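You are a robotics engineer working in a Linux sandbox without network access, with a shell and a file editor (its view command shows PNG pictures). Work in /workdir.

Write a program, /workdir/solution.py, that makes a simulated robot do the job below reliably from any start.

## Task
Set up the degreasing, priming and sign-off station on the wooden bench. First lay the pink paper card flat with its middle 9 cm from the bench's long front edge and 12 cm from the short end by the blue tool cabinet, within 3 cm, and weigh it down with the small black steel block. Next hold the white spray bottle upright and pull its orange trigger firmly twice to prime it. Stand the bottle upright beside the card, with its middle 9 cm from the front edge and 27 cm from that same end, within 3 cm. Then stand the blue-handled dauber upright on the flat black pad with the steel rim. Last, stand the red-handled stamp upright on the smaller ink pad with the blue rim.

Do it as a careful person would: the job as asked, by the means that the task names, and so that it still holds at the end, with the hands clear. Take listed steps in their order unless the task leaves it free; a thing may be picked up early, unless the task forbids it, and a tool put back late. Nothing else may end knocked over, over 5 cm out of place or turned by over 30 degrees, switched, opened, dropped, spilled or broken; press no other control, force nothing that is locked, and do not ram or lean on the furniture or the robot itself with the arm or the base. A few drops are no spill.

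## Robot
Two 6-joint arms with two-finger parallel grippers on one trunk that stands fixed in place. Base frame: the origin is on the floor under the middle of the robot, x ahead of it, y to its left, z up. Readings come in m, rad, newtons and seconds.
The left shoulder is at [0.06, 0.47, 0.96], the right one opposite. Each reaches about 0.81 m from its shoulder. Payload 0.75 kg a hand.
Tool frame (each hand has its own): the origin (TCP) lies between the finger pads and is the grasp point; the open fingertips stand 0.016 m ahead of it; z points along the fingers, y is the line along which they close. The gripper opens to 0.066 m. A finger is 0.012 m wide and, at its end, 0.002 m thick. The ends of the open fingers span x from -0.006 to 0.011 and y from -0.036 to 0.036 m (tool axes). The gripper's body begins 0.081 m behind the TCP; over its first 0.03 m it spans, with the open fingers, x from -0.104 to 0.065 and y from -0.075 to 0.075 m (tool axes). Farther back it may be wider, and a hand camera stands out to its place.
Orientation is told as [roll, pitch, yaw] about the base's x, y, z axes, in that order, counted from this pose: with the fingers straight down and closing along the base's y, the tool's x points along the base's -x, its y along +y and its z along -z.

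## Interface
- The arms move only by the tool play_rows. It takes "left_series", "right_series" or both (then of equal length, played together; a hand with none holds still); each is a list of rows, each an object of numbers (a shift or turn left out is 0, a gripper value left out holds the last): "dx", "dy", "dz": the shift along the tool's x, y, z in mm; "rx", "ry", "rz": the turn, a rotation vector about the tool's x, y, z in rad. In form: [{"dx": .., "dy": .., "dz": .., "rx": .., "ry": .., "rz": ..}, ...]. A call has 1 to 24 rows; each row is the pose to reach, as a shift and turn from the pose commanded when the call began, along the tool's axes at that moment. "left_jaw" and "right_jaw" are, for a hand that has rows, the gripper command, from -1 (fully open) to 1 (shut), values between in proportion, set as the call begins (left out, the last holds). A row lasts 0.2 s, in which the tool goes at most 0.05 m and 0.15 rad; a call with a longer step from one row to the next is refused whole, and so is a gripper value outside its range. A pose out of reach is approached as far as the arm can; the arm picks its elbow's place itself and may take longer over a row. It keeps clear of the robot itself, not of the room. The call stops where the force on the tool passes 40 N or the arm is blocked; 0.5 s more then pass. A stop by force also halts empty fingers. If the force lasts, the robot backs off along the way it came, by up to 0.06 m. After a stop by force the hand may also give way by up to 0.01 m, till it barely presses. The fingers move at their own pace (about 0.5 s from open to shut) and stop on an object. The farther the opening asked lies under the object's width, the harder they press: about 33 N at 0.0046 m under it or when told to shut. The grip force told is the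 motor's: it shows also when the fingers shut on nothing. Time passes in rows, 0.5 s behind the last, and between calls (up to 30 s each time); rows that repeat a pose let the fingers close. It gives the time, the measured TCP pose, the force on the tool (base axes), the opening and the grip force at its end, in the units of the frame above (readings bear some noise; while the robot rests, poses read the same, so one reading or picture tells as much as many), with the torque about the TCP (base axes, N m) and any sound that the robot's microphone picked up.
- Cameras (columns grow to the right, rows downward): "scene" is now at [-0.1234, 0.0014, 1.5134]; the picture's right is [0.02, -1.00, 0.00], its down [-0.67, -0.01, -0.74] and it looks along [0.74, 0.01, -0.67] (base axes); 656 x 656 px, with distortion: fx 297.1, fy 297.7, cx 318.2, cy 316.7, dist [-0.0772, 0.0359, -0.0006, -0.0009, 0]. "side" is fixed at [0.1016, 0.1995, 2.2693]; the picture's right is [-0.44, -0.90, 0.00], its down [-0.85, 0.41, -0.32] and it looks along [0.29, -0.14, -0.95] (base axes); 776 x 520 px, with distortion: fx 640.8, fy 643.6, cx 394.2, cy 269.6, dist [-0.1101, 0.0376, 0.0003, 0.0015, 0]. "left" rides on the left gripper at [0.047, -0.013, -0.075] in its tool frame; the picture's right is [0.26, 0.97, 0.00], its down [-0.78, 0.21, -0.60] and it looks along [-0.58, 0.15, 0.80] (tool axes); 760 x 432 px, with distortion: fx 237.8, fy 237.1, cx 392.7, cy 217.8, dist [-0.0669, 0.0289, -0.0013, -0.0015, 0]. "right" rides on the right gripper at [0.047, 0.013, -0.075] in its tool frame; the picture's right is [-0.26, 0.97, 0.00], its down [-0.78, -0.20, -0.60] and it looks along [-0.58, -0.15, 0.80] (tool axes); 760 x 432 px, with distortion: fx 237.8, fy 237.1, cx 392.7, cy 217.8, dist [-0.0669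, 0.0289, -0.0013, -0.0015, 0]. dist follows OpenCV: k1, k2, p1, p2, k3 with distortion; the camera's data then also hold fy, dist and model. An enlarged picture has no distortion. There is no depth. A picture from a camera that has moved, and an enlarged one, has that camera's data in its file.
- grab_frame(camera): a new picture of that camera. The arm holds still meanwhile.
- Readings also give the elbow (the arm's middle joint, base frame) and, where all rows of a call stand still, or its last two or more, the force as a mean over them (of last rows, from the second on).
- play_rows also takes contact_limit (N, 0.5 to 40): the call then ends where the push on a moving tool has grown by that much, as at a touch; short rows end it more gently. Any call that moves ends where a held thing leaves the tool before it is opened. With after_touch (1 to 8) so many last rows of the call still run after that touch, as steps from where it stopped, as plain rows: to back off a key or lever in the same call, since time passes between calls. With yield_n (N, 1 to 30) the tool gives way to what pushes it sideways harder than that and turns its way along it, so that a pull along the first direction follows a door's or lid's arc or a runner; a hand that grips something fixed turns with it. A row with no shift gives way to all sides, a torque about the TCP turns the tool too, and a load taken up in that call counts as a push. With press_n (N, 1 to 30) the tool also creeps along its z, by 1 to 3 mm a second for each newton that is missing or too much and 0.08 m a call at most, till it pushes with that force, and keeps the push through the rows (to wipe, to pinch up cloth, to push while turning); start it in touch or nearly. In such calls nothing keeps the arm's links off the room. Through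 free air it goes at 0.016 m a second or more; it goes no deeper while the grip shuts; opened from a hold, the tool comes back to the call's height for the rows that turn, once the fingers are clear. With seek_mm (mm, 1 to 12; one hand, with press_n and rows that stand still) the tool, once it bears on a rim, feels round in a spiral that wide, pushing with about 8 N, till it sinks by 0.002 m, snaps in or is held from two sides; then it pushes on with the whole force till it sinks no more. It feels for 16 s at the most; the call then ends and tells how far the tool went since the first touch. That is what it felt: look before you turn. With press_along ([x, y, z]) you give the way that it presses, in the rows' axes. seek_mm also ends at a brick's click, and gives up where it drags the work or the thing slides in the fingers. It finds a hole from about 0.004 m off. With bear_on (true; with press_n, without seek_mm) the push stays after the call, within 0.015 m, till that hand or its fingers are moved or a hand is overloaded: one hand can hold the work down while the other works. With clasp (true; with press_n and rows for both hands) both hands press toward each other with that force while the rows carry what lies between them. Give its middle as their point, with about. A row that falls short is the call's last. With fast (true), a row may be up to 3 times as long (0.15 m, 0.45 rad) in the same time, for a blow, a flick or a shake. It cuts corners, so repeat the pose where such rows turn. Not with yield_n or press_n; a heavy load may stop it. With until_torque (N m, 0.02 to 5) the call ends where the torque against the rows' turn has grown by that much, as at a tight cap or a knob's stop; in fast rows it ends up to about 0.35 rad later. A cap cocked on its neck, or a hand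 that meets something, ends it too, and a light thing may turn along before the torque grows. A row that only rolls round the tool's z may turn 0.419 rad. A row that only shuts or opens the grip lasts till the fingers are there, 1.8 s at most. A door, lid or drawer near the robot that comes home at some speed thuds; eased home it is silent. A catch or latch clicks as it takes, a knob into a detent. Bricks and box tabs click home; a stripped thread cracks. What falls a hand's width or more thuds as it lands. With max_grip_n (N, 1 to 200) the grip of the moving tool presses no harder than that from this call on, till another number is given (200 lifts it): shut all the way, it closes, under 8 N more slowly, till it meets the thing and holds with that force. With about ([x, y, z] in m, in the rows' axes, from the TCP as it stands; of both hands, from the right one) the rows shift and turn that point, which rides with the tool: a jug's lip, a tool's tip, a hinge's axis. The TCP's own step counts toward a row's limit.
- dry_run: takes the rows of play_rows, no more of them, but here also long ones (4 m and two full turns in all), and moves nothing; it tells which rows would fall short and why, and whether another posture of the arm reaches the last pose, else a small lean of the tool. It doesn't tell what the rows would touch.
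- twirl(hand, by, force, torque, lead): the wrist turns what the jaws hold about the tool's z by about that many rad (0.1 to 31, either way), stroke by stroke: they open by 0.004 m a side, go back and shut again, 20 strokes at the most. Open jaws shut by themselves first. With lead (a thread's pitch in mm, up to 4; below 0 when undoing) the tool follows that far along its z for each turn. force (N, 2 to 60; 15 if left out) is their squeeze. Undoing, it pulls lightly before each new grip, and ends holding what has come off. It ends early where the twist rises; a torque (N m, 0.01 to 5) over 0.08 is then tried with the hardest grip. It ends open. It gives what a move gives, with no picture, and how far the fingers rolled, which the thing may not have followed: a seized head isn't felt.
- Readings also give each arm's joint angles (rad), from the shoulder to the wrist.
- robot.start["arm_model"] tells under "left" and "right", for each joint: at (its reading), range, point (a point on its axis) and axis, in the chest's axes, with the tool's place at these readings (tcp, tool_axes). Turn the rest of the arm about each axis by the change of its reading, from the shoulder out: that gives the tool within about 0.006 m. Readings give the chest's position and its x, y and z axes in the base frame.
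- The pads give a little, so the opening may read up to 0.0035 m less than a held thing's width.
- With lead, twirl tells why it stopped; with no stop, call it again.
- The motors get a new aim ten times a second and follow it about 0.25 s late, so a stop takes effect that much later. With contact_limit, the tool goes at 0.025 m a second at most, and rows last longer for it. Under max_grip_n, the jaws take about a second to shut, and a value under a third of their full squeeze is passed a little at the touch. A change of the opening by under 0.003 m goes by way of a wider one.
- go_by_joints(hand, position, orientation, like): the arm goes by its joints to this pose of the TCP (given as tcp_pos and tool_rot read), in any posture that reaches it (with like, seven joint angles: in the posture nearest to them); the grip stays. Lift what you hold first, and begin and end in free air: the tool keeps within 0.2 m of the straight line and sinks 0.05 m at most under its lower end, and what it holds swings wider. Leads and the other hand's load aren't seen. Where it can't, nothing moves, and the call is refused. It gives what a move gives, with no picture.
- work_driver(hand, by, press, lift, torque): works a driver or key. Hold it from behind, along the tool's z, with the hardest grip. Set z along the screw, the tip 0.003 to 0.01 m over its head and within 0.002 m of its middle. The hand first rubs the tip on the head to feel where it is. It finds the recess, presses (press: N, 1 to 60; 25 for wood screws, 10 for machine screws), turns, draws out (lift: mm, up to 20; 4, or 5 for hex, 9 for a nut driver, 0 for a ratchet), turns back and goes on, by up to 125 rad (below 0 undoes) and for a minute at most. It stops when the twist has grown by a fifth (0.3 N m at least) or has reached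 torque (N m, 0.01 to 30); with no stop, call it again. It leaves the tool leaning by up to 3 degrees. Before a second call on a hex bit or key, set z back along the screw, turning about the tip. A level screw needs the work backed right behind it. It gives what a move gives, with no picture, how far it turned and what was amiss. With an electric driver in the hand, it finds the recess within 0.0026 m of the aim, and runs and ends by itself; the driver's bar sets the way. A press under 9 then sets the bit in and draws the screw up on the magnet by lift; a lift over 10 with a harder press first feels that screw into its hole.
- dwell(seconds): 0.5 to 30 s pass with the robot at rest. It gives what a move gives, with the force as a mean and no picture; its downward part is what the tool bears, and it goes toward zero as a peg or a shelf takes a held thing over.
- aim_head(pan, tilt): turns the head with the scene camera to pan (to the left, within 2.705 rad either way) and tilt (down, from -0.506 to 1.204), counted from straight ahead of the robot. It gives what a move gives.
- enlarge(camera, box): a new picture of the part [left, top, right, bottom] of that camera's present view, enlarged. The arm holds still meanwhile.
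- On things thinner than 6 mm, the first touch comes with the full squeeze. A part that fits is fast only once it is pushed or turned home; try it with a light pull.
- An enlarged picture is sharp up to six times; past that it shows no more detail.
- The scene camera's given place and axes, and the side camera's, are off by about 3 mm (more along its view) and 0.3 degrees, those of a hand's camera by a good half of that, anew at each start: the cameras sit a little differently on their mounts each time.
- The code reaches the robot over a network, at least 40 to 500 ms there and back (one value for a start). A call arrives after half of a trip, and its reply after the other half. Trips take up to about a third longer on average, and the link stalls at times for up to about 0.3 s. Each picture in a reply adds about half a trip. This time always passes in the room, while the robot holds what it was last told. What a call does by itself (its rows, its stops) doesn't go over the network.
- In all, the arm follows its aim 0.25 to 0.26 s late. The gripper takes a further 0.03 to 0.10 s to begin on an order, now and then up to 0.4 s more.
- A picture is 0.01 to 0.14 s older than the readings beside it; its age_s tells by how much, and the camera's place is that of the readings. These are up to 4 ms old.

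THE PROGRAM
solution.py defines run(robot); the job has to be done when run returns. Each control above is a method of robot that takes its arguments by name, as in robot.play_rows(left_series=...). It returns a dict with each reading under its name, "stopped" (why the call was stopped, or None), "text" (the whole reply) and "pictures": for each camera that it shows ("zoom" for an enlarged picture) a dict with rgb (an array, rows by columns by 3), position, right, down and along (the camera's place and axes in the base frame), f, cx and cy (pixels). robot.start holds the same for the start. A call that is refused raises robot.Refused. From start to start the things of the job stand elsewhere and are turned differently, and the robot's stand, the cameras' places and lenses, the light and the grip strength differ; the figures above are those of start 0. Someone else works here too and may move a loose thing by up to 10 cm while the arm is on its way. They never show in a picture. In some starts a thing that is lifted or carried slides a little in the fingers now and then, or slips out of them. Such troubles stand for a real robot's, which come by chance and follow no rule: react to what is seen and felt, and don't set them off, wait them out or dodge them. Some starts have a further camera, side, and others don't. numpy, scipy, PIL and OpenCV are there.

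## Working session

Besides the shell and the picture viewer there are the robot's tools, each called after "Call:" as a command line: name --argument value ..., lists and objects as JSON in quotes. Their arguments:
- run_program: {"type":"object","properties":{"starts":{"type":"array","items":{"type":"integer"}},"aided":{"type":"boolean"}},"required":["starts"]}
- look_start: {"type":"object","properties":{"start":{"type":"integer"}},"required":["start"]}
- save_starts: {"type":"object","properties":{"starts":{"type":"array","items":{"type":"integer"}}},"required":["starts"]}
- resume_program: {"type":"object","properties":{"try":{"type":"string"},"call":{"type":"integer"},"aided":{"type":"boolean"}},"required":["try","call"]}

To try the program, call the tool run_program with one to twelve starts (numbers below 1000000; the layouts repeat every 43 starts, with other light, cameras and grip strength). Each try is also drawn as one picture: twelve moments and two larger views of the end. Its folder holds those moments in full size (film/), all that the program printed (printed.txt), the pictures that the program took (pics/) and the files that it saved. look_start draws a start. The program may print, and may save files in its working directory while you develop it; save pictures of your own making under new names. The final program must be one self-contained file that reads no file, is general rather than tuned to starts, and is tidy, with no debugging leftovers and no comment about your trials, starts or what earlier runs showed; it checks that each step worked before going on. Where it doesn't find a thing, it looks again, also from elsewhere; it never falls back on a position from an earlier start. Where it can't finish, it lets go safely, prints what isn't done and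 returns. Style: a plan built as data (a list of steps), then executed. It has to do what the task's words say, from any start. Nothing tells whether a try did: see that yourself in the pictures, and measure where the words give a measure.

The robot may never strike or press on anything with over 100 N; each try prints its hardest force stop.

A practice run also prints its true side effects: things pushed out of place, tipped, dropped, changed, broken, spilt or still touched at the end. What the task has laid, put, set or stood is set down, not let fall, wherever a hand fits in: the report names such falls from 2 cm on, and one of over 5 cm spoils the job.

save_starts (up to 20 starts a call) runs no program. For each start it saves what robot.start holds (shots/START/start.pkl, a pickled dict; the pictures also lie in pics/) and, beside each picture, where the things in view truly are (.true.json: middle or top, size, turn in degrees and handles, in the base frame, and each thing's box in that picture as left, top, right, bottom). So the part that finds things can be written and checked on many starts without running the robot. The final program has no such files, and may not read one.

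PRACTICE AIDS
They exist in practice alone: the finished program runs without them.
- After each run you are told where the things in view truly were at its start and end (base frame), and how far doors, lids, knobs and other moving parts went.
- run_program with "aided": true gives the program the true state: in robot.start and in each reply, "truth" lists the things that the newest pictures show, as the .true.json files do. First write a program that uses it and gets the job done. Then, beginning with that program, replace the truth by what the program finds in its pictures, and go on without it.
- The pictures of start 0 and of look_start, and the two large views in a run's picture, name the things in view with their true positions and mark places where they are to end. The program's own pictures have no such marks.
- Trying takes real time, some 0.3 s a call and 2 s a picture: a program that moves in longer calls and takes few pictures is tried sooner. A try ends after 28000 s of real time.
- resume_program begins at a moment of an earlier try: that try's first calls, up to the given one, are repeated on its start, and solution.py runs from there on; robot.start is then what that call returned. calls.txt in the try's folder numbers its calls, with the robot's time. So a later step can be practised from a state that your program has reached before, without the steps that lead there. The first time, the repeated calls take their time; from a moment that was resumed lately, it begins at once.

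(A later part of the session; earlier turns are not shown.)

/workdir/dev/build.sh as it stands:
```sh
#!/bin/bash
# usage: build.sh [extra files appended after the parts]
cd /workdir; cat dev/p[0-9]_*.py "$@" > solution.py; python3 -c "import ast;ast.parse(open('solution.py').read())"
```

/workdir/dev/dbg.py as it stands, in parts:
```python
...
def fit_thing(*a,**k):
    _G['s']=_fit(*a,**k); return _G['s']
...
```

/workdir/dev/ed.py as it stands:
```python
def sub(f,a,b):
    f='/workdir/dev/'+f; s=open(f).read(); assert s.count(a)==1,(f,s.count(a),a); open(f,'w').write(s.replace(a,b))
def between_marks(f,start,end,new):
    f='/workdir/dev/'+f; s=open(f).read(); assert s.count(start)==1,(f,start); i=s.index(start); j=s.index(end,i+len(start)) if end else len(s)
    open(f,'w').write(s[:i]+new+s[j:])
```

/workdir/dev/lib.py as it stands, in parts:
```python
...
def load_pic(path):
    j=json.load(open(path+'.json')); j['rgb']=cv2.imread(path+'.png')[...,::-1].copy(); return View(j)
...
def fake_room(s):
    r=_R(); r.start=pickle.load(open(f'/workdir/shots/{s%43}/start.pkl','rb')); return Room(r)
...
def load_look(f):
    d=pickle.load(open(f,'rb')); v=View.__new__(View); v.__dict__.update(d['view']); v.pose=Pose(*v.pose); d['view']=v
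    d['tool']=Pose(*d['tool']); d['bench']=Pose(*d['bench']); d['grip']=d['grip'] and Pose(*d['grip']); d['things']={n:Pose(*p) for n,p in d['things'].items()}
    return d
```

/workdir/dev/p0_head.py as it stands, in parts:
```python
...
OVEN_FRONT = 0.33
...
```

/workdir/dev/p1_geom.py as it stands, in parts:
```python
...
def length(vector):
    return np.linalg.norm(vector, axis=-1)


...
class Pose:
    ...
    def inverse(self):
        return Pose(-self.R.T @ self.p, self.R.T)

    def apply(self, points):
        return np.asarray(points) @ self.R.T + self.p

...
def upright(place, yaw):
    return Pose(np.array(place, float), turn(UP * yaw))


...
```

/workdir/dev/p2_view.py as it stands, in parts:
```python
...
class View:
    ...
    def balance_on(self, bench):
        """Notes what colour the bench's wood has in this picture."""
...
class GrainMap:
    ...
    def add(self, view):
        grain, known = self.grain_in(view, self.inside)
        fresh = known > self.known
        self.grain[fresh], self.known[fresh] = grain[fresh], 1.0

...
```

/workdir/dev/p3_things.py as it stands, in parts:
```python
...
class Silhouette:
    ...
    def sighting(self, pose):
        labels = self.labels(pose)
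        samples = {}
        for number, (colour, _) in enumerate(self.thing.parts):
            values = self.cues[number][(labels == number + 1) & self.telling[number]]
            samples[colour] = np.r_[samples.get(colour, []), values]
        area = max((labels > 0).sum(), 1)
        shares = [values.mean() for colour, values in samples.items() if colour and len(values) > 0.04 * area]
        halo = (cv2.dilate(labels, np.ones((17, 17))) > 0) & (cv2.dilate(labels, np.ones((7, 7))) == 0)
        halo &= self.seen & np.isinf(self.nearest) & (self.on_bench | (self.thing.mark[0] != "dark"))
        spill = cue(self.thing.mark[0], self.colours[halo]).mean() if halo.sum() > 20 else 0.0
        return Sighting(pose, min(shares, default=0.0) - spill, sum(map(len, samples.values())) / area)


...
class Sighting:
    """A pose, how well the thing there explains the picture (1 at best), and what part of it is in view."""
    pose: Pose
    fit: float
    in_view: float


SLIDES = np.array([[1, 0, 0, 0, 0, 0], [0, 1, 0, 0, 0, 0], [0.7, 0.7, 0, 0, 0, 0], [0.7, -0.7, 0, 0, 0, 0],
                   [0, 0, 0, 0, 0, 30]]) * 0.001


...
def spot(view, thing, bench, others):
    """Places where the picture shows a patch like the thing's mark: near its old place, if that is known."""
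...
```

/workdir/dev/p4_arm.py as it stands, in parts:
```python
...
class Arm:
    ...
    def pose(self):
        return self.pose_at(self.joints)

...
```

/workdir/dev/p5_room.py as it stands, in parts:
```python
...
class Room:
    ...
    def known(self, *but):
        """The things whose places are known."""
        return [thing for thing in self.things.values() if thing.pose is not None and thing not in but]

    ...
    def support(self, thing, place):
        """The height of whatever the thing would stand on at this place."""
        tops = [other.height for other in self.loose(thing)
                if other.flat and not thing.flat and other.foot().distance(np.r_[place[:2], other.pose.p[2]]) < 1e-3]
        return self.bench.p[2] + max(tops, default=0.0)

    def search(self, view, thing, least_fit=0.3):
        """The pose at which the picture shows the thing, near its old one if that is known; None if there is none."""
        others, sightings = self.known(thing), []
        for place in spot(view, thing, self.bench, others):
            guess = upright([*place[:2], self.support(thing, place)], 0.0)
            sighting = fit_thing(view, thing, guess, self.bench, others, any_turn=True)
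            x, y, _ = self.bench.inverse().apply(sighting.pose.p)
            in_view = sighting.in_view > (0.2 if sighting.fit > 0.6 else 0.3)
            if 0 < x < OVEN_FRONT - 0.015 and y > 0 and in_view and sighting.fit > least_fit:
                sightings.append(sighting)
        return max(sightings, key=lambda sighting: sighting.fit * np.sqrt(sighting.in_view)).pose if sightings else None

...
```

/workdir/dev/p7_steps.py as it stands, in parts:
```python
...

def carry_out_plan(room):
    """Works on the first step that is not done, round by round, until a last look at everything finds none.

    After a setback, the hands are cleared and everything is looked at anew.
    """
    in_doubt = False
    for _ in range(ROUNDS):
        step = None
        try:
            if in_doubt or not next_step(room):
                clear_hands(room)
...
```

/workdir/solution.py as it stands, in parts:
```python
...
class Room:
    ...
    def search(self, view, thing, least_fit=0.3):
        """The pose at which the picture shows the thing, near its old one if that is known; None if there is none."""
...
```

```bash
cd /workdir; mkdir -p dev_bak7 && cp dev/p[0-9]_*.py dev/dbg.py dev_bak7/; python3 - <<'E'
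exec(open('/workdir/dev/ed.py').read())
sub('p3_things.py','''        return Sighting(pose, min(shares, default=0.0) - spill, sum(map(len, samples.values())) / area)
''','''        shown = sum(map(len, samples.values()))
        breadth = np.sqrt(shown) / self.focal * length(pose.p - self.eye)
        return Sighting(pose, min(shares, default=0.0) - spill, shown / area, breadth)
''')
sub('p3_things.py','''    """A pose, how well the thing there explains the picture (1 at best), and what part of it is in view."""
    pose: Pose
    fit: float
    in_view: float
''','''    """A pose, how well the thing there explains the picture (1 at best), and what part of it is in view.

    `breadth` is the side of a square that is as large as that part looks.
    """
    pose: Pose
    fit: float
    in_view: float
    breadth: float
''')
sub('p5_room.py','key=lambda sighting: sighting.fit * np.sqrt(sighting.in_view)).pose','key=lambda sighting: sighting.fit * sighting.breadth).pose')
E
cat > dev/t34.py <<'E'
exec(open('/workdir/dev/lib.py').read())
import os
def cands(room,view,thing):
    others, out = room.known(thing), []
    for place in spot(view, thing, room.bench, others):
        guess = upright([*place[:2], room.support(thing, place)], 0.0)
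        s = fit_thing(view, thing, guess, room.bench, others, any_turn=True)
        x, y, _ = room.bench.inverse().apply(s.pose.p)
        if 0 < x < OVEN_FRONT - 0.015 and y > 0 and s.in_view > (0.2 if s.fit > 0.6 else 0.3) and s.fit>0.3: out.append(s)
    return out
runs=sorted(glob.glob('runs/0[123]*_start*')); seen=set(); k=int(sys.argv[1]); n=0
for run in runs[::-1]:
    st=int(run.split('start')[1]); looks=sorted(glob.glob(run+'/look*.pkl'))
    if st in seen or not looks or not os.path.exists(run+'/pics/008_zoom.png'): continue
    seen.add(st)
    if st%2!=k: continue
    try: d=load_look(looks[0])
    except Exception as e: continue
    if not d.get('truth'): continue
    room=fake_room(st); room.bench=d['bench']; n+=1
    v=load_pic(run+'/pics/005_zoom'); v.balance_on(room.bench)
    for th in room.things.values():
        c=cands(room,v,th); t=d['truth'].get(th.name)
        if not c: print(run,th.name,'none'); continue
        a=max(c,key=lambda s:s.fit*np.sqrt(s.in_view)); b=max(c,key=lambda s:s.fit*s.breadth); th.pose=b.pose
        f=lambda s:(round(1000*length(s.pose.p[:2]-t['centre'][:2])),round((np.degrees(s.pose.yaw)-t['yaw']+45)%90-45),round(s.fit,2)) if t else None
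        if length(a.pose.p-b.pose.p)>0.004 or abs(np.sin(a.pose.yaw-b.pose.yaw))>0.2 or (t and f(b)[0]>16): print(run,th.name,'old',f(a),'new',f(b),flush=True)
print(n,'starts')
E
(python3 dev/t34.py 0 > /tmp/a0 2>&1 & python3 dev/t34.py 1 > /tmp/a1 2>&1; wait); cat /tmp/a0 /tmp/a1
```

```text
runs/034_start162 dauber old (20, -20, 0.85) new (16, 0, 0.84)
Traceback (most recent call last):
  File "/workdir/dev/t34.py", line 21, in <module>
    v=load_pic(run+'/pics/005_zoom'); v.balance_on(room.bench)
  File "<string>", line 7, in load_pic
FileNotFoundError: [Errno 2] No such file or directory: 'runs/033_start150/pics/005_zoom.json'
Traceback (most recent call last):
  File "/workdir/dev/t34.py", line 21, in <module>
    v=load_pic(run+'/pics/005_zoom'); v.balance_on(room.bench)
  File "<string>", line 7, in load_pic
FileNotFoundError: [Errno 2] No such file or directory: 'runs/030_start153/pics/005_zoom.json'
```

```bash
cd /workdir; ls runs/030_start153/pics | head -30 | tr '\n' ' '; sed -i "s#    v=load_pic(run+'/pics/005_zoom')#    v=load_pic(sorted(glob.glob(run+'/pics/*_zoom.png'))[1][:-4])#; s#or not os.path.exists(run+'/pics/008_zoom.png')#or len(glob.glob(run+'/pics/00*_zoom.png'))<2 or 'enlarge' not in ''.join(open(run+'/calls.txt').readlines()[:6]) or run[5:8] in ('031','032','033')#" dev/t34.py; (python3 dev/t34.py 0 > /tmp/a0 2>&1 & python3 dev/t34.py 1 > /tmp/a1 2>&1; wait); cat /tmp/a0 /tmp/a1
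```

```text
000_left.json 000_left.png 000_right.json 000_right.png 000_scene.json 000_scene.png 000_side.json 000_side.png 004_zoom.json 004_zoom.png 006_zoom.json 006_zoom.png 007_zoom.json 007_zoom.png 008_zoom.json 008_zoom.png 009_zoom.json 009_zoom.png 012_right.json 012_right.png 014_right.json 014_right.png 017_right.json 017_right.png 019_right.json 019_right.png 022_right.json 022_right.png 027_right.json 027_right.png runs/034_start162 dauber old (20, -20, 0.85) new (16, 0, 0.84)
runs/024_start84 dauber old (17, 13, 0.84) new (15, -3, 0.84)
runs/022_start16 dauber old (19, 0, 0.82) new (19, 0, 0.82)
runs/021_start8 ink pad old (17, 1, 0.68) new (17, 1, 0.68)
runs/021_start20 ink pad none
runs/020_start12 dauber old (4, 16, 0.82) new (3, -6, 0.81)
46 starts
runs/030_start149 ink pad none
runs/026_start139 card old (17, 0, 0.99) new (17, 0, 0.99)
runs/026_start139 stamp old (18, 0, 0.85) new (18, 0, 0.85)
runs/026_start139 dauber old (18, -5, 0.82) new (18, -5, 0.82)
runs/026_start139 ink pad old (23, -1, 0.78) new (23, -1, 0.78)
runs/026_start139 block old (19, -3, 0.94) new (19, -2, 0.94)
runs/025_start81 dauber old (8, 17, 0.85) new (7, 2, 0.85)
runs/020_start9 block old (10, -10, 0.89) new (10, 1, 0.89)
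46 starts
```

```bash
cd /workdir; python3 dev/t33.py >/dev/null; python3 - <<'E'
exec(open('/workdir/dev/ed.py').read())
sub('p7_steps.py','''        carry_out_plan(room)
    except Trouble as trouble:
''','''        carry_out_plan(room)
    except Exception as trouble:
''')
E
cat > dev/t35.py <<'E'
exec(open('/workdir/dev/lib.py').read())
run='runs/034_start164'
for pic,look in (('139_zoom',97),('146_zoom',121),('152_zoom',126)):
    d=load_look(f'{run}/look{look:03d}.pkl'); room=fake_room(164); room.bench=d['bench']
    for n,p in d['things'].items(): room.things[n].pose=p
    b=room.things['bottle']; b.pose=upright([*b.pose.p[:2],0.9],b.pose.yaw)
    v=load_pic(f'{run}/pics/{pic}'); v.balance_on(room.bench)
    p=room.search(v,b,0.5); print(p.p.round(3),round(np.degrees(p.yaw)))
E
python3 dev/t35.py; bash dev/build.sh; wc -l solution.py; awk 'length>120' solution.py; python3 -m pyflakes solution.py 2>&1 | head; python3 - <<'E'
import ast,re
s=open('/workdir/solution.py').read(); t=ast.parse(s)
names=set()
for n in ast.walk(t):
    if isinstance(n,(ast.FunctionDef,ast.ClassDef)): names.add(n.name)
    if isinstance(n,ast.Name) and isinstance(n.ctx,ast.Store): names.add(n.id)
    if isinstance(n,ast.Attribute) and isinstance(n.ctx,ast.Store): names.add(n.attr)
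    if isinstance(n,ast.alias): names.add(n.name)
print([n for n in names if len(re.findall(r'\b'+re.escape(n)+r'\b',s))<2])
print(re.findall(r'.*(?:truth|open\(|pickle|debug|trial \d|start \d).*',s))
E
```

```text
[ 0.471 -0.099  0.9  ] -82
[ 0.472 -0.098  0.9  ] -84
[ 0.47  -0.099  0.9  ] -85
1955 solution.py
python3.13: No module named pyflakes
['__post_init__', 'numpy', 'run', '__mul__', '__getitem__']
[]
```

Call:
run_program --starts '[166,167,168,169,170,171,172,173,174,175,176,177]'

```text
start 166: the program ran to its end; ended at 336 s after 169 calls; force stops 0; side effects: none; picture: runs/035_start166/film.png
truly, at the start (base frame, m): index card middle [0.481, -0.26, 0.901], turned -180.0 degrees; fitting bench top top [0.78, 0.8, 0.9], turned -90.0 degrees; setting block middle [0.503, -0.382, 0.912], turned -6.0 degrees; spray bottle middle [0.517, -0.016, 1.035], turned 90.0 degrees; spray bottle trigger middle [0.517, -0.052, 1.125], turned to -0.0 degrees (shut 0.0, open 20.0); primer dauber middle [0.458, 0.294, 0.942], turned 67.0 degrees; primer pad middle [0.551, 0.132, 0.909], turned 144.0 degrees; rubber stamp middle [0.627, -0.352, 0.939], turned 163.0 degrees; ink pad middle [0.712, -0.195, 0.907], turned 56.0 degrees; plastic cup middle [0.55, 0.51, 0.95], turned -180.0 degrees; kitchen scale tare button middle [0.514, 0.675, 0.919], slid to -0.0 (shut 0.0, open 0.002); adhesive nozzle middle [0.69, 0.455, 0.93], turned -180.0 degrees; adhesive nozzle middle [0.72, 0.535, 0.93], turned -180.0 degrees; kitchen scale middle [0.6, 0.73, 0.909], turned -90.0 degrees; sponge middle [0.75, 0.35, 0.916]
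truly, at the end (base frame, m): index card middle [0.525, -0.28, 0.901], turned -180.0 degrees; fitting bench top top [0.78, 0.8, 0.9], turned -90.0 degrees; setting block middle [0.527, -0.281, 0.915], turned 2.0 degrees; spray bottle middle [0.524, -0.13, 1.035], turned 104.0 degrees; spray bottle trigger middle [0.533, -0.166, 1.125], turned to -0.0 degrees (shut 0.0, open 20.0); primer dauber middle [0.55, 0.13, 0.961], turned -17.0 degrees; primer pad middle [0.551, 0.132, 0.909], turned 144.0 degrees; rubber stamp middle [0.714, -0.194, 0.953], turned 165.0 degrees; ink pad middle [0.712, -0.194, 0.907], turned 56.0 degrees; plastic cup middle [0.55, 0.51, 0.95], turned -180.0 degrees; kitchen scale tare button middle [0.514, 0.675, 0.919], slid to -0.0 (shut 0.0, open 0.002); kitchen scale middle [0.6, 0.73, 0.909], turned -90.0 degrees
truly, parts that move: spray bottle trigger turns from 0 (shut) to 20 (open) degrees: -0 at the start, -0 to 20 on the way, -0 at the end; kitchen scale tare button slides from 0 (shut) to 2 (open) mm: -0 at the start, -0 to -0 on the way, -0 at the end; right fitting bench drawer slides from 0 (shut) to 465 (open) mm: 0 at the start, 0 to 0 on the way, 0 at the end; warming oven heat dial turns from 0 (shut) to 270 (open) degrees: -0 at the start, -0 to -0 on the way, -0 at the end; warming oven door turns from 0 (shut) to 110 (open) degrees: 0 at the start, 0 to 0 on the way, 0 at the end
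All steps are done.

start 167: the program ran to its end; ended at 279 s after 196 calls; force stops 0; side effects: none; picture: runs/035_start167/film.png
truly, at the start (base frame, m): index card middle [0.509, -0.088, 0.901], turned 180.0 degrees; fitting bench top top [0.78, 0.85, 0.9], turned -90.0 degrees; setting block middle [0.48, -0.32, 0.912], turned 180.0 degrees; spray bottle middle [0.505, 0.026, 1.035], turned 90.0 degrees; spray bottle trigger middle [0.505, -0.01, 1.125], turned to -0.0 degrees (shut 0.0, open 20.0); primer dauber middle [0.487, 0.31, 0.942], turned -64.0 degrees; primer pad middle [0.513, 0.168, 0.909], turned 114.0 degrees; rubber stamp middle [0.566, -0.299, 0.939], turned -94.0 degrees; ink pad middle [0.542, -0.2, 0.907], turned 17.0 degrees
truly, at the end (base frame, m): index card middle [0.519, -0.224, 0.901], turned -180.0 degrees; fitting bench top top [0.78, 0.85, 0.9], turned -90.0 degrees; setting block middle [0.525, -0.238, 0.915], turned -179.0 degrees; spray bottle middle [0.528, -0.066, 1.035], turned 88.0 degrees; spray bottle trigger middle [0.526, -0.102, 1.125], turned to -0.0 degrees (shut 0.0, open 20.0); primer dauber middle [0.511, 0.167, 0.961], turned -65.0 degrees; primer pad middle [0.513, 0.168, 0.909], turned 114.0 degrees; rubber stamp middle [0.544, -0.155, 0.954], turned -43.0 degrees; ink pad middle [0.545, -0.158, 0.908], turned -4.0 degrees; plastic cup middle [0.55, 0.56, 0.95], turned 180.0 degrees; kitchen scale tare button middle [0.514, 0.725, 0.919], slid to -0.0 (shut 0.0, open 0.002)
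truly, parts that move: spray bottle trigger turns from 0 (shut) to 20 (open) degrees: -0 at the start, -0 to 20 on the way, -0 at the end; kitchen scale tare button slides from 0 (shut) to 2 (open) mm: -0 at the start, -0 to -0 on the way, -0 at the end; warming oven heat dial turns from 0 (shut) to 270 (open) degrees: -0 at the start, -0 to -0 on the way, -0 at the end; warming oven door turns from 0 (shut) to 110 (open) degrees: 0 at the start, 0 to 0 on the way, 0 at the end; right fitting bench drawer slides from 0 (shut) to 465 (open) mm: 0 at the start, 0 to 0 on the way, 0 at the end
All steps are done.

start 168: the program ran to its end; ended at 243 s after 167 calls; force stops 0; side effects: none; picture: runs/035_start168/film.png
truly, at the start (base frame, m): index card middle [0.444, -0.295, 0.901], turned -180.0 degrees; fitting bench top top [0.73, 0.8, 0.9], turned -90.0 degrees; setting block middle [0.455, -0.385, 0.912], turned -6.0 degrees; spray bottle middle [0.434, -0.033, 1.035], turned 90.0 degrees; spray bottle trigger middle [0.434, -0.069, 1.125], turned to -0.0 degrees (shut 0.0, open 20.0); primer dauber middle [0.505, 0.193, 0.942], turned 103.0 degrees; primer pad middle [0.419, 0.192, 0.909], turned -97.0 degrees; rubber stamp middle [0.534, -0.314, 0.939], turned 99.0 degrees; ink pad middle [0.657, -0.298, 0.907], turned 15.0 degrees; plastic cup middle [0.5, 0.51, 0.95], turned -180.0 degrees; kitchen scale tare button middle [0.464, 0.675, 0.919], slid to -0.0 (shut 0.0, open 0.002); adhesive nozzle middle [0.64, 0.455, 0.93], turned -180.0 degrees; adhesive nozzle middle [0.67, 0.535, 0.93], turned -180.0 degrees; kitchen scale middle [0.55, 0.73, 0.909], turned -90.0 degrees; sponge middle [0.7, 0.35, 0.916]; adhesive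 nozzle middle [0.745, 0.48, 0.93], turned -180.0 degrees
truly, at the end (base frame, m): index card middle [0.472, -0.275, 0.901], turned -180.0 degrees; fitting bench top top [0.73, 0.8, 0.9], turned -90.0 degrees; setting block middle [0.474, -0.273, 0.915], turned 0.0 degrees; spray bottle middle [0.476, -0.121, 1.035], turned 91.0 degrees; spray bottle trigger middle [0.476, -0.157, 1.125], turned to -0.0 degrees (shut 0.0, open 20.0); primer dauber middle [0.417, 0.192, 0.961], turned 86.0 degrees; primer pad middle [0.419, 0.192, 0.909], turned -97.0 degrees; rubber stamp middle [0.66, -0.299, 0.953], turned 96.0 degrees; ink pad middle [0.658, -0.298, 0.907], turned 15.0 degrees; plastic cup middle [0.5, 0.51, 0.95], turned -180.0 degrees; kitchen scale tare button middle [0.464, 0.675, 0.919], slid to -0.0 (shut 0.0, open 0.002); kitchen scale middle [0.55, 0.73, 0.909], turned -90.0 degrees; adhesive nozzle middle [0.64, 0.455, 0.93], turned -180.0 degrees
truly, parts that move: spray bottle trigger turns from 0 (shut) to 20 (open) degrees: -0 at the start, -0 to 20 on the way, -0 at the end; kitchen scale tare button slides from 0 (shut) to 2 (open) mm: -0 at the start, -0 to -0 on the way, -0 at the end; warming oven door turns from 0 (shut) to 110 (open) degrees: 0 at the start, 0 to 0 on the way, 0 at the end; warming oven heat dial turns from 0 (shut) to 270 (open) degrees: -0 at the start, -0 to -0 on the way, -0 at the end; right fitting bench drawer slides from 0 (shut) to 465 (open) mm: 0 at the start, 0 to 0 on the way, 0 at the end
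All steps are done.

start 169: the program ran to its end; ended at 235 s after 149 calls; force stops 0; side effects: none; picture: runs/035_start169/film.png
truly, at the start (base frame, m): index card middle [0.385, -0.12, 0.901], turned 180.0 degrees; fitting bench top top [0.68, 0.9, 0.9], turned -90.0 degrees; setting block middle [0.406, -0.287, 0.912], turned -175.0 degrees; spray bottle middle [0.377, 0.051, 1.035], turned 90.0 degrees; spray bottle trigger middle [0.377, 0.015, 1.125], turned to -0.0 degrees (shut 0.0, open 20.0); primer dauber middle [0.441, 0.424, 0.942], turned 50.0 degrees; primer pad middle [0.43, 0.232, 0.909], turned 178.0 degrees; rubber stamp middle [0.457, -0.225, 0.939], turned 171.0 degrees; ink pad middle [0.607, -0.096, 0.907], turned -161.0 degrees; warming oven door middle [0.661, -0.084, 1.215], turned to 0.0 degrees (shut 0.0, open 110.0); measuring jug middle [0.63, 0.29, 0.972], turned 20.0 degrees; warming oven heat dial middle [0.644, -0.19, 0.972], turned to -0.0 degrees (shut 0.0, open 270.0)
truly, at the end (base frame, m): index card middle [0.424, -0.162, 0.901], turned -179.0 degrees; fitting bench top top [0.68, 0.9, 0.9], turned -90.0 degrees; setting block middle [0.409, -0.161, 0.915], turned 149.0 degrees; spray bottle middle [0.424, -0.038, 1.035], turned 98.0 degrees; spray bottle trigger middle [0.429, -0.074, 1.125], turned to -0.0 degrees (shut 0.0, open 20.0); primer dauber middle [0.431, 0.23, 0.961], turned -2.0 degrees; primer pad middle [0.43, 0.232, 0.909], turned 178.0 degrees; rubber stamp middle [0.611, -0.095, 0.953], turned -165.0 degrees; ink pad middle [0.608, -0.095, 0.907], turned -161.0 degrees; plastic cup middle [0.45, 0.61, 0.95], turned 180.0 degrees; kitchen scale tare button middle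 [0.414, 0.775, 0.919], slid to -0.0 (shut 0.0, open 0.002); adhesive nozzle middle [0.59, 0.555, 0.93], turned 180.0 degrees; adhesive nozzle middle [0.62, 0.635, 0.93], turned 180.0 degrees; kitchen scale middle [0.5, 0.83, 0.909], turned -90.0 degrees
truly, parts that move: spray bottle trigger turns from 0 (shut) to 20 (open) degrees: -0 at the start, -0 to 20 on the way, -0 at the end; warming oven door turns from 0 (shut) to 110 (open) degrees: 0 at the start, 0 to 0 on the way, 0 at the end; warming oven heat dial turns from 0 (shut) to 270 (open) degrees: -0 at the start, -0 to -0 on the way, -0 at the end; kitchen scale tare button slides from 0 (shut) to 2 (open) mm: -0 at the start, -0 to -0 on the way, -0 at the end; right fitting bench drawer slides from 0 (shut) to 465 (open) mm: 0 at the start, 0 to 0 on the way, 0 at the end
All steps are done.

start 170: the program ran to its end; ended at 254 s after 187 calls; force stops 0; side effects: none; picture: runs/035_start170/film.png
truly, at the start (base frame, m): index card middle [0.4, -0.13, 0.901], turned 180.0 degrees; fitting bench top top [0.68, 0.85, 0.9], turned -90.0 degrees; setting block middle [0.38, -0.32, 0.912], turned 180.0 degrees; spray bottle middle [0.431, -0.031, 1.035], turned 90.0 degrees; spray bottle trigger middle [0.431, -0.067, 1.125], turned to -0.0 degrees (shut 0.0, open 20.0); primer dauber middle [0.386, 0.412, 0.942], turned -12.0 degrees; primer pad middle [0.423, 0.217, 0.909], turned 17.0 degrees; rubber stamp middle [0.518, -0.256, 0.939], turned 114.0 degrees; ink pad middle [0.421, -0.221, 0.907], turned -168.0 degrees; warming oven door middle [0.661, -0.134, 1.215], turned to 0.0 degrees (shut 0.0, open 110.0); warming oven heat dial middle [0.644, -0.24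, 0.972], turned to -0.0 degrees (shut 0.0, open 270.0); measuring jug middle [0.63, 0.24, 0.972], turned 20.0 degrees
truly, at the end (base frame, m): index card middle [0.411, -0.241, 0.901], turned 180.0 degrees; fitting bench top top [0.68, 0.85, 0.9], turned -90.0 degrees; setting block middle [0.413, -0.257, 0.915], turned -179.0 degrees; spray bottle middle [0.414, -0.066, 1.035], turned 93.0 degrees; spray bottle trigger middle [0.416, -0.103, 1.125], turned to -0.0 degrees (shut 0.0, open 20.0); primer dauber middle [0.42, 0.212, 0.961], turned 12.0 degrees; primer pad middle [0.423, 0.217, 0.909], turned 17.0 degrees; rubber stamp middle [0.421, -0.173, 0.954], turned 178.0 degrees; ink pad middle [0.423, -0.18, 0.908], turned -176.0 degrees; plastic cup middle [0.45, 0.56, 0.95], turned 180.0 degrees; kitchen scale tare button middle [0.414, 0.725, 0.919], slid to -0.0 (shut 0.0, open 0.002); adhesive nozzle middle [0.59, 0.505, 0.93], turned 180.0 degrees; kitchen scale middle [0.5, 0.78, 0.909], turned -90.0 degrees; adhesive nozzle middle [0.62, 0.585, 0.93], turned 180.0 degrees
truly, parts that move: spray bottle trigger turns from 0 (shut) to 20 (open) degrees: -0 at the start, -0 to 20 on the way, -0 at the end; warming oven door turns from 0 (shut) to 110 (open) degrees: 0 at the start, 0 to 0 on the way, 0 at the end; warming oven heat dial turns from 0 (shut) to 270 (open) degrees: -0 at the start, -0 to -0 on the way, -0 at the end; kitchen scale tare button slides from 0 (shut) to 2 (open) mm: -0 at the start, -0 to -0 on the way, -0 at the end; right fitting bench drawer slides from 0 (shut) to 465 (open) mm: 0 at the start, 0 to 0 on the way, 0 at the end
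All steps are done.

start 171: the program ran to its end; ended at 205 s after 144 calls; force stops 0; side effects: none; picture: runs/035_start171/film.png
truly, at the start (base frame, m): index card middle [0.388, -0.112, 0.901], turned -180.0 degrees; fitting bench top top [0.68, 0.85, 0.9], turned -90.0 degrees; setting block middle [0.38, -0.32, 0.912], turned -180.0 degrees; spray bottle middle [0.414, 0.069, 1.035], turned 90.0 degrees; spray bottle trigger middle [0.414, 0.033, 1.125], turned to -0.0 degrees (shut 0.0, open 20.0); primer dauber middle [0.382, 0.401, 0.942], turned 59.0 degrees; primer pad middle [0.457, 0.262, 0.909], turned -81.0 degrees; rubber stamp middle [0.586, -0.322, 0.939], turned -33.0 degrees; ink pad middle [0.565, -0.194, 0.907], turned 88.0 degrees; warming oven door middle [0.661, -0.134, 1.215], turned to 0.0 degrees (shut 0.0, open 110.0); warming oven heat dial middle [0.644, -0.24, 0.972], turned to -0.0 degrees (shut 0.0, open 270.0); measuring jug middle [0.63, 0.24, 0.972], turned 20.0 degrees
truly, at the end (base frame, m): index card middle [0.428, -0.228, 0.901], turned -179.0 degrees; fitting bench top top [0.68, 0.85, 0.9], turned -90.0 degrees; setting block middle [0.427, -0.227, 0.915], turned 179.0 degrees; spray bottle middle [0.427, -0.077, 1.035], turned 89.0 degrees; spray bottle trigger middle [0.427, -0.113, 1.125], turned to -0.0 degrees (shut 0.0, open 20.0); primer dauber middle [0.455, 0.257, 0.961], turned 90.0 degrees; primer pad middle [0.457, 0.262, 0.909], turned -81.0 degrees; rubber stamp middle [0.57, -0.191, 0.953], turned -41.0 degrees; ink pad middle [0.566, -0.193, 0.907], turned 88.0 degrees; plastic cup middle [0.45, 0.56, 0.95], turned -180.0 degrees; kitchen scale tare button middle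 [0.414, 0.725, 0.919], slid to -0.0 (shut 0.0, open 0.002); adhesive nozzle middle [0.59, 0.505, 0.93], turned -180.0 degrees; kitchen scale middle [0.5, 0.78, 0.909], turned -90.0 degrees; adhesive nozzle middle [0.62, 0.585, 0.93], turned -180.0 degrees
truly, parts that move: spray bottle trigger turns from 0 (shut) to 20 (open) degrees: -0 at the start, -0 to 20 on the way, -0 at the end; warming oven door turns from 0 (shut) to 110 (open) degrees: 0 at the start, 0 to 0 on the way, 0 at the end; warming oven heat dial turns from 0 (shut) to 270 (open) degrees: -0 at the start, -0 to -0 on the way, -0 at the end; kitchen scale tare button slides from 0 (shut) to 2 (open) mm: -0 at the start, -0 to -0 on the way, -0 at the end; right fitting bench drawer slides from 0 (shut) to 465 (open) mm: 0 at the start, 0 to 0 on the way, 0 at the end
Planning anew: the block is not where it was.
All steps are done.

start 172: the program ran to its end; ended at 211 s after 140 calls; force stops 0; side effects: none; picture: runs/035_start172/film.png
truly, at the start (base frame, m): index card middle [0.465, -0.085, 0.901], turned 180.0 degrees; fitting bench top top [0.73, 0.85, 0.9], turned -90.0 degrees; setting block middle [0.451, -0.327, 0.912], turned 18.0 degrees; spray bottle middle [0.418, 0.055, 1.035], turned 90.0 degrees; spray bottle trigger middle [0.418, 0.019, 1.125], turned to -0.0 degrees (shut 0.0, open 20.0); primer dauber middle [0.421, 0.372, 0.942], turned 98.0 degrees; primer pad middle [0.513, 0.131, 0.909], turned -98.0 degrees; rubber stamp middle [0.581, -0.167, 0.939], turned 151.0 degrees; ink pad middle [0.597, -0.247, 0.907], turned 176.0 degrees
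truly, at the end (base frame, m): index card middle [0.471, -0.231, 0.901], turned -180.0 degrees; fitting bench top top [0.73, 0.85, 0.9], turned -90.0 degrees; setting block middle [0.472, -0.232, 0.915], turned 30.0 degrees; spray bottle middle [0.475, -0.076, 1.035], turned 101.0 degrees; spray bottle trigger middle [0.482, -0.112, 1.125], turned to -0.0 degrees (shut 0.0, open 20.0); primer dauber middle [0.51, 0.13, 0.961], turned 83.0 degrees; primer pad middle [0.513, 0.131, 0.909], turned -98.0 degrees; rubber stamp middle [0.599, -0.245, 0.953], turned 148.0 degrees; ink pad middle [0.598, -0.246, 0.907], turned 176.0 degrees; plastic cup middle [0.5, 0.56, 0.95], turned 180.0 degrees; kitchen scale tare button middle [0.464, 0.725, 0.919], slid to -0.0 (shut 0.0, open 0.002); kitchen scale middle [0.55, 0.78, 0.909], turned -90.0 degrees; adhesive nozzle middle [0.64, 0.505, 0.93], turned 180.0 degrees
truly, parts that move: spray bottle trigger turns from 0 (shut) to 20 (open) degrees: -0 at the start, -0 to 20 on the way, -0 at the end; kitchen scale tare button slides from 0 (shut) to 2 (open) mm: -0 at the start, -0 to -0 on the way, -0 at the end; warming oven heat dial turns from 0 (shut) to 270 (open) degrees: -0 at the start, -0 to -0 on the way, -0 at the end; warming oven door turns from 0 (shut) to 110 (open) degrees: 0 at the start, 0 to 0 on the way, 0 at the end; right fitting bench drawer slides from 0 (shut) to 465 (open) mm: 0 at the start, 0 to 0 on the way, 0 at the end
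All steps are done.

start 173: the program ran to its end; ended at 275 s after 174 calls; force stops 0; side effects: none; picture: runs/035_start173/film.png
truly, at the start (base frame, m): index card middle [0.453, -0.12, 0.901], turned 180.0 degrees; fitting bench top top [0.73, 0.8, 0.9], turned -90.0 degrees; setting block middle [0.468, -0.384, 0.912], turned 99.0 degrees; spray bottle middle [0.42, 0.026, 1.035], turned 90.0 degrees; spray bottle trigger middle [0.42, -0.01, 1.125], turned to -0.0 degrees (shut 0.0, open 20.0); primer dauber middle [0.415, 0.284, 0.942], turned -39.0 degrees; primer pad middle [0.425, 0.164, 0.909], turned 166.0 degrees; rubber stamp middle [0.541, -0.332, 0.939], turned -132.0 degrees; ink pad middle [0.641, -0.298, 0.907], turned 49.0 degrees; warming oven door middle [0.711, -0.184, 1.215], turned to 0.0 degrees (shut 0.0, open 110.0); measuring jug middle [0.68, 0.19, 0.972], turned 20.0 degrees; warming oven heat dial middle [0.694, -0.29, 0.972], turned to -0.0 degrees (shut 0.0, open 270.0)
truly, at the end (base frame, m): index card middle [0.465, -0.276, 0.901], turned 177.0 degrees; fitting bench top top [0.73, 0.8, 0.9], turned -90.0 degrees; setting block middle [0.465, -0.277, 0.915], turned -93.0 degrees; spray bottle middle [0.485, -0.126, 1.035], turned 90.0 degrees; spray bottle trigger middle [0.486, -0.163, 1.125], turned to -0.0 degrees (shut 0.0, open 20.0); primer dauber middle [0.424, 0.16, 0.961], turned -13.0 degrees; primer pad middle [0.425, 0.164, 0.909], turned 166.0 degrees; rubber stamp middle [0.645, -0.297, 0.953], turned -109.0 degrees; ink pad middle [0.642, -0.298, 0.907], turned 49.0 degrees; plastic cup middle [0.5, 0.51, 0.95], turned 180.0 degrees; kitchen scale tare button middle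 [0.464, 0.675, 0.919], slid to -0.0 (shut 0.0, open 0.002); kitchen scale middle [0.55, 0.73, 0.909], turned -90.0 degrees; adhesive nozzle middle [0.64, 0.455, 0.93], turned 180.0 degrees
truly, parts that move: spray bottle trigger turns from 0 (shut) to 20 (open) degrees: -0 at the start, -0 to 20 on the way, -0 at the end; warming oven door turns from 0 (shut) to 110 (open) degrees: 0 at the start, 0 to 0 on the way, 0 at the end; warming oven heat dial turns from 0 (shut) to 270 (open) degrees: -0 at the start, -0 to -0 on the way, -0 at the end; kitchen scale tare button slides from 0 (shut) to 2 (open) mm: -0 at the start, -0 to -0 on the way, -0 at the end; right fitting bench drawer slides from 0 (shut) to 465 (open) mm: 0 at the start, 0 to 0 on the way, 0 at the end
All steps are done.

start 174: the program ran to its end; ended at 277 s after 165 calls; force stops 0; side effects: none; picture: runs/035_start174/film.png
truly, at the start (base frame, m): index card middle [0.427, -0.094, 0.901], turned -180.0 degrees; fitting bench top top [0.73, 0.95, 0.9], turned -90.0 degrees; setting block middle [0.43, -0.22, 0.912], turned -180.0 degrees; spray bottle middle [0.446, 0.175, 1.035], turned 90.0 degrees; spray bottle trigger middle [0.446, 0.139, 1.125], turned to -0.0 degrees (shut 0.0, open 20.0); primer dauber middle [0.42, 0.398, 0.942], turned 171.0 degrees; primer pad middle [0.478, 0.306, 0.909], turned 89.0 degrees; rubber stamp middle [0.666, -0.221, 0.939], turned 128.0 degrees; ink pad middle [0.63, 0.02, 0.907], turned -25.0 degrees; measuring jug middle [0.68, 0.34, 0.972], turned 20.0 degrees
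truly, at the end (base frame, m): index card middle [0.473, -0.131, 0.901], turned -178.0 degrees; fitting bench top top [0.73, 0.95, 0.9], turned -90.0 degrees; setting block middle [0.477, -0.13, 0.915], turned -179.0 degrees; spray bottle middle [0.477, 0.019, 1.035], turned 90.0 degrees; spray bottle trigger middle [0.476, -0.018, 1.125], turned to -0.0 degrees (shut 0.0, open 20.0); primer dauber middle [0.481, 0.306, 0.961], turned 104.0 degrees; primer pad middle [0.478, 0.306, 0.909], turned 89.0 degrees; rubber stamp middle [0.625, 0.014, 0.953], turned 159.0 degrees; ink pad middle [0.63, 0.02, 0.907], turned -25.0 degrees; plastic cup middle [0.5, 0.66, 0.95], turned -180.0 degrees; kitchen scale tare button middle [0.464, 0.825, 0.919], slid to -0.0 (shut 0.0, open 0.002); adhesive nozzle middle [0.64, 0.605, 0.93], turned -180.0 degrees
truly, parts that move: spray bottle trigger turns from 0 (shut) to 20 (open) degrees: -0 at the start, -0 to 20 on the way, -0 at the end; kitchen scale tare button slides from 0 (shut) to 2 (open) mm: -0 at the start, -0 to -0 on the way, -0 at the end; warming oven heat dial turns from 0 (shut) to 270 (open) degrees: -0 at the start, -0 to -0 on the way, -0 at the end; right fitting bench drawer slides from 0 (shut) to 465 (open) mm: 0 at the start, 0 to 0 on the way, 0 at the end; warming oven door turns from 0 (shut) to 110 (open) degrees: 0 at the start, 0 to 0 on the way, 0 at the end
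Planning anew: the card is not where it was.
Planning anew: the card is not where it was.
All steps are done.

start 175: the program ran to its end; ended at 246 s after 170 calls; force stops 0; side effects: none; picture: runs/035_start175/film.png
truly, at the start (base frame, m): index card middle [0.433, -0.183, 0.901], turned 180.0 degrees; fitting bench top top [0.73, 0.85, 0.9], turned -90.0 degrees; setting block middle [0.434, -0.329, 0.912], turned 13.0 degrees; spray bottle middle [0.415, -0.012, 1.035], turned 90.0 degrees; spray bottle trigger middle [0.415, -0.048, 1.125], turned to -0.0 degrees (shut 0.0, open 20.0); primer dauber middle [0.428, 0.43, 0.942], turned -35.0 degrees; primer pad middle [0.413, 0.222, 0.909], turned -87.0 degrees; rubber stamp middle [0.428, -0.265, 0.939], turned -10.0 degrees; ink pad middle [0.64, -0.232, 0.907], turned 170.0 degrees; warming oven door middle [0.711, -0.134, 1.215], turned to 0.0 degrees (shut 0.0, open 110.0); warming oven heat dial middle [0.694, -0.24, 0.972], turned to -0.0 degrees (shut 0.0, open 270.0)
truly, at the end (base frame, m): index card middle [0.475, -0.229, 0.901], turned -178.0 degrees; fitting bench top top [0.73, 0.85, 0.9], turned -90.0 degrees; setting block middle [0.477, -0.229, 0.915], turned -60.0 degrees; spray bottle middle [0.475, -0.075, 1.035], turned 87.0 degrees; spray bottle trigger middle [0.474, -0.112, 1.125], turned to -0.0 degrees (shut 0.0, open 20.0); primer dauber middle [0.413, 0.217, 0.961], turned -84.0 degrees; primer pad middle [0.413, 0.222, 0.909], turned -87.0 degrees; rubber stamp middle [0.642, -0.232, 0.953], turned -1.0 degrees; ink pad middle [0.641, -0.232, 0.907], turned 170.0 degrees; plastic cup middle [0.5, 0.56, 0.95], turned 180.0 degrees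; kitchen scale tare button middle [0.464, 0.725, 0.919], slid to -0.0 (shut 0.0, open 0.002); kitchen scale middle [0.55, 0.78, 0.909], turned -90.0 degrees; adhesive nozzle middle [0.64, 0.505, 0.93], turned 180.0 degrees
truly, parts that move: spray bottle trigger turns from 0 (shut) to 20 (open) degrees: -0 at the start, -0 to 20 on the way, -0 at the end; warming oven door turns from 0 (shut) to 110 (open) degrees: 0 at the start, 0 to 0 on the way, 0 at the end; warming oven heat dial turns from 0 (shut) to 270 (open) degrees: -0 at the start, -0 to -0 on the way, -0 at the end; right fitting bench drawer slides from 0 (shut) to 465 (open) mm: 0 at the start, 0 to 0 on the way, 0 at the end; kitchen scale tare button slides from 0 (shut) to 2 (open) mm: -0 at the start, -0 to -0 on the way, -0 at the end
All steps are done.

start 176: the program ran to its end; ended at 323 s after 245 calls; force stops 1, the hardest at 40 N; side effects: ink pad was pushed out of place; picture: runs/035_start176/film.png
truly, at the start (base frame, m): index card middle [0.498, -0.083, 0.901], turned 180.0 degrees; fitting bench top top [0.78, 0.85, 0.9], turned -90.0 degrees; setting block middle [0.48, -0.32, 0.912], turned 180.0 degrees; spray bottle middle [0.549, 0.03, 1.035], turned 90.0 degrees; spray bottle trigger middle [0.549, -0.006, 1.125], turned to -0.0 degrees (shut 0.0, open 20.0); primer dauber middle [0.477, 0.299, 0.942], turned -64.0 degrees; primer pad middle [0.56, 0.226, 0.909], turned -93.0 degrees; rubber stamp middle [0.721, -0.313, 0.939], turned -128.0 degrees; ink pad middle [0.548, -0.237, 0.907], turned -78.0 degrees
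truly, at the end (base frame, m): index card middle [0.507, -0.229, 0.901], turned 179.0 degrees; fitting bench top top [0.78, 0.85, 0.9], turned -90.0 degrees; setting block middle [0.493, -0.228, 0.915], turned -93.0 degrees; spray bottle middle [0.532, -0.072, 1.035], turned 86.0 degrees; spray bottle trigger middle [0.53, -0.109, 1.125], turned to -0.0 degrees (shut 0.0, open 20.0); primer dauber middle [0.557, 0.221, 0.961], turned -92.0 degrees; primer pad middle [0.56, 0.226, 0.909], turned -93.0 degrees; rubber stamp middle [0.591, -0.235, 0.955], turned -80.0 degrees; ink pad middle [0.589, -0.236, 0.909], turned 123.0 degrees; plastic cup middle [0.55, 0.56, 0.95], turned 180.0 degrees; kitchen scale tare button middle [0.514, 0.725, 0.919], slid to -0.0 (shut 0.0, open 0.002)
truly, parts that move: spray bottle trigger turns from 0 (shut) to 20 (open) degrees: -0 at the start, -0 to 20 on the way, -0 at the end; kitchen scale tare button slides from 0 (shut) to 2 (open) mm: -0 at the start, -0 to -0 on the way, -0 at the end; warming oven heat dial turns from 0 (shut) to 270 (open) degrees: -0 at the start, -0 to -0 on the way, -0 at the end; warming oven door turns from 0 (shut) to 110 (open) degrees: 0 at the start, 0 to 0 on the way, 0 at the end; right fitting bench drawer slides from 0 (shut) to 465 (open) mm: 0 at the start, 0 to 0 on the way, 0 at the end
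Setback: the ink pad slipped out of the hand.
Planning anew: the ink pad is not where it was.
Setback: the right arm was stopped: stopped in row 6 (right hand): the force on the tool passed its limit at 40 N (the readings are from after the stop); the commanded pose is now the measured one.
Planning anew: the block is not where it was.
All steps are done.

start 177: the program ran to its end; ended at 265 s after 187 calls; force stops 0; side effects: none; picture: runs/035_start177/film.png
truly, at the start (base frame, m): index card middle [0.507, -0.148, 0.901], turned 180.0 degrees; fitting bench top top [0.78, 0.8, 0.9], turned -90.0 degrees; setting block middle [0.48, -0.37, 0.912], turned 180.0 degrees; spray bottle middle [0.468, 0.069, 1.035], turned 90.0 degrees; spray bottle trigger middle [0.468, 0.033, 1.125], turned to -0.0 degrees (shut 0.0, open 20.0); primer dauber middle [0.581, 0.343, 0.942], turned 39.0 degrees; primer pad middle [0.54, 0.21, 0.909], turned -69.0 degrees; rubber stamp middle [0.713, -0.347, 0.939], turned 36.0 degrees; ink pad middle [0.55, -0.285, 0.907], turned 73.0 degrees; plastic cup middle [0.55, 0.51, 0.95], turned 180.0 degrees; kitchen scale tare button middle [0.514, 0.675, 0.919], slid to -0.0 (shut 0.0, open 0.002)
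truly, at the end (base frame, m): index card middle [0.503, -0.278, 0.901], turned -180.0 degrees; fitting bench top top [0.78, 0.8, 0.9], turned -90.0 degrees; setting block middle [0.488, -0.278, 0.915], turned -119.0 degrees; spray bottle middle [0.509, -0.118, 1.035], turned 94.0 degrees; spray bottle trigger middle [0.512, -0.154, 1.125], turned to -0.0 degrees (shut 0.0, open 20.0); primer dauber middle [0.54, 0.209, 0.961], turned 71.0 degrees; primer pad middle [0.54, 0.21, 0.909], turned -69.0 degrees; rubber stamp middle [0.592, -0.282, 0.954], turned 79.0 degrees; ink pad middle [0.59, -0.282, 0.908], turned 85.0 degrees; plastic cup middle [0.55, 0.51, 0.95], turned 180.0 degrees; kitchen scale tare button middle [0.514, 0.675, 0.919], slid to -0.0 (shut 0.0, open 0.002)
truly, parts that move: spray bottle trigger turns from 0 (shut) to 20 (open) degrees: -0 at the start, -0 to 20 on the way, -0 at the end; kitchen scale tare button slides from 0 (shut) to 2 (open) mm: -0 at the start, -0 to -0 on the way, -0 at the end; warming oven door turns from 0 (shut) to 110 (open) degrees: 0 at the start, 0 to 0 on the way, 0 at the end; warming oven heat dial turns from 0 (shut) to 270 (open) degrees: -0 at the start, -0 to -0 on the way, -0 at the end; right fitting bench drawer slides from 0 (shut) to 465 (open) mm: 0 at the start, 0 to 0 on the way, 0 at the end
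All steps are done.
```

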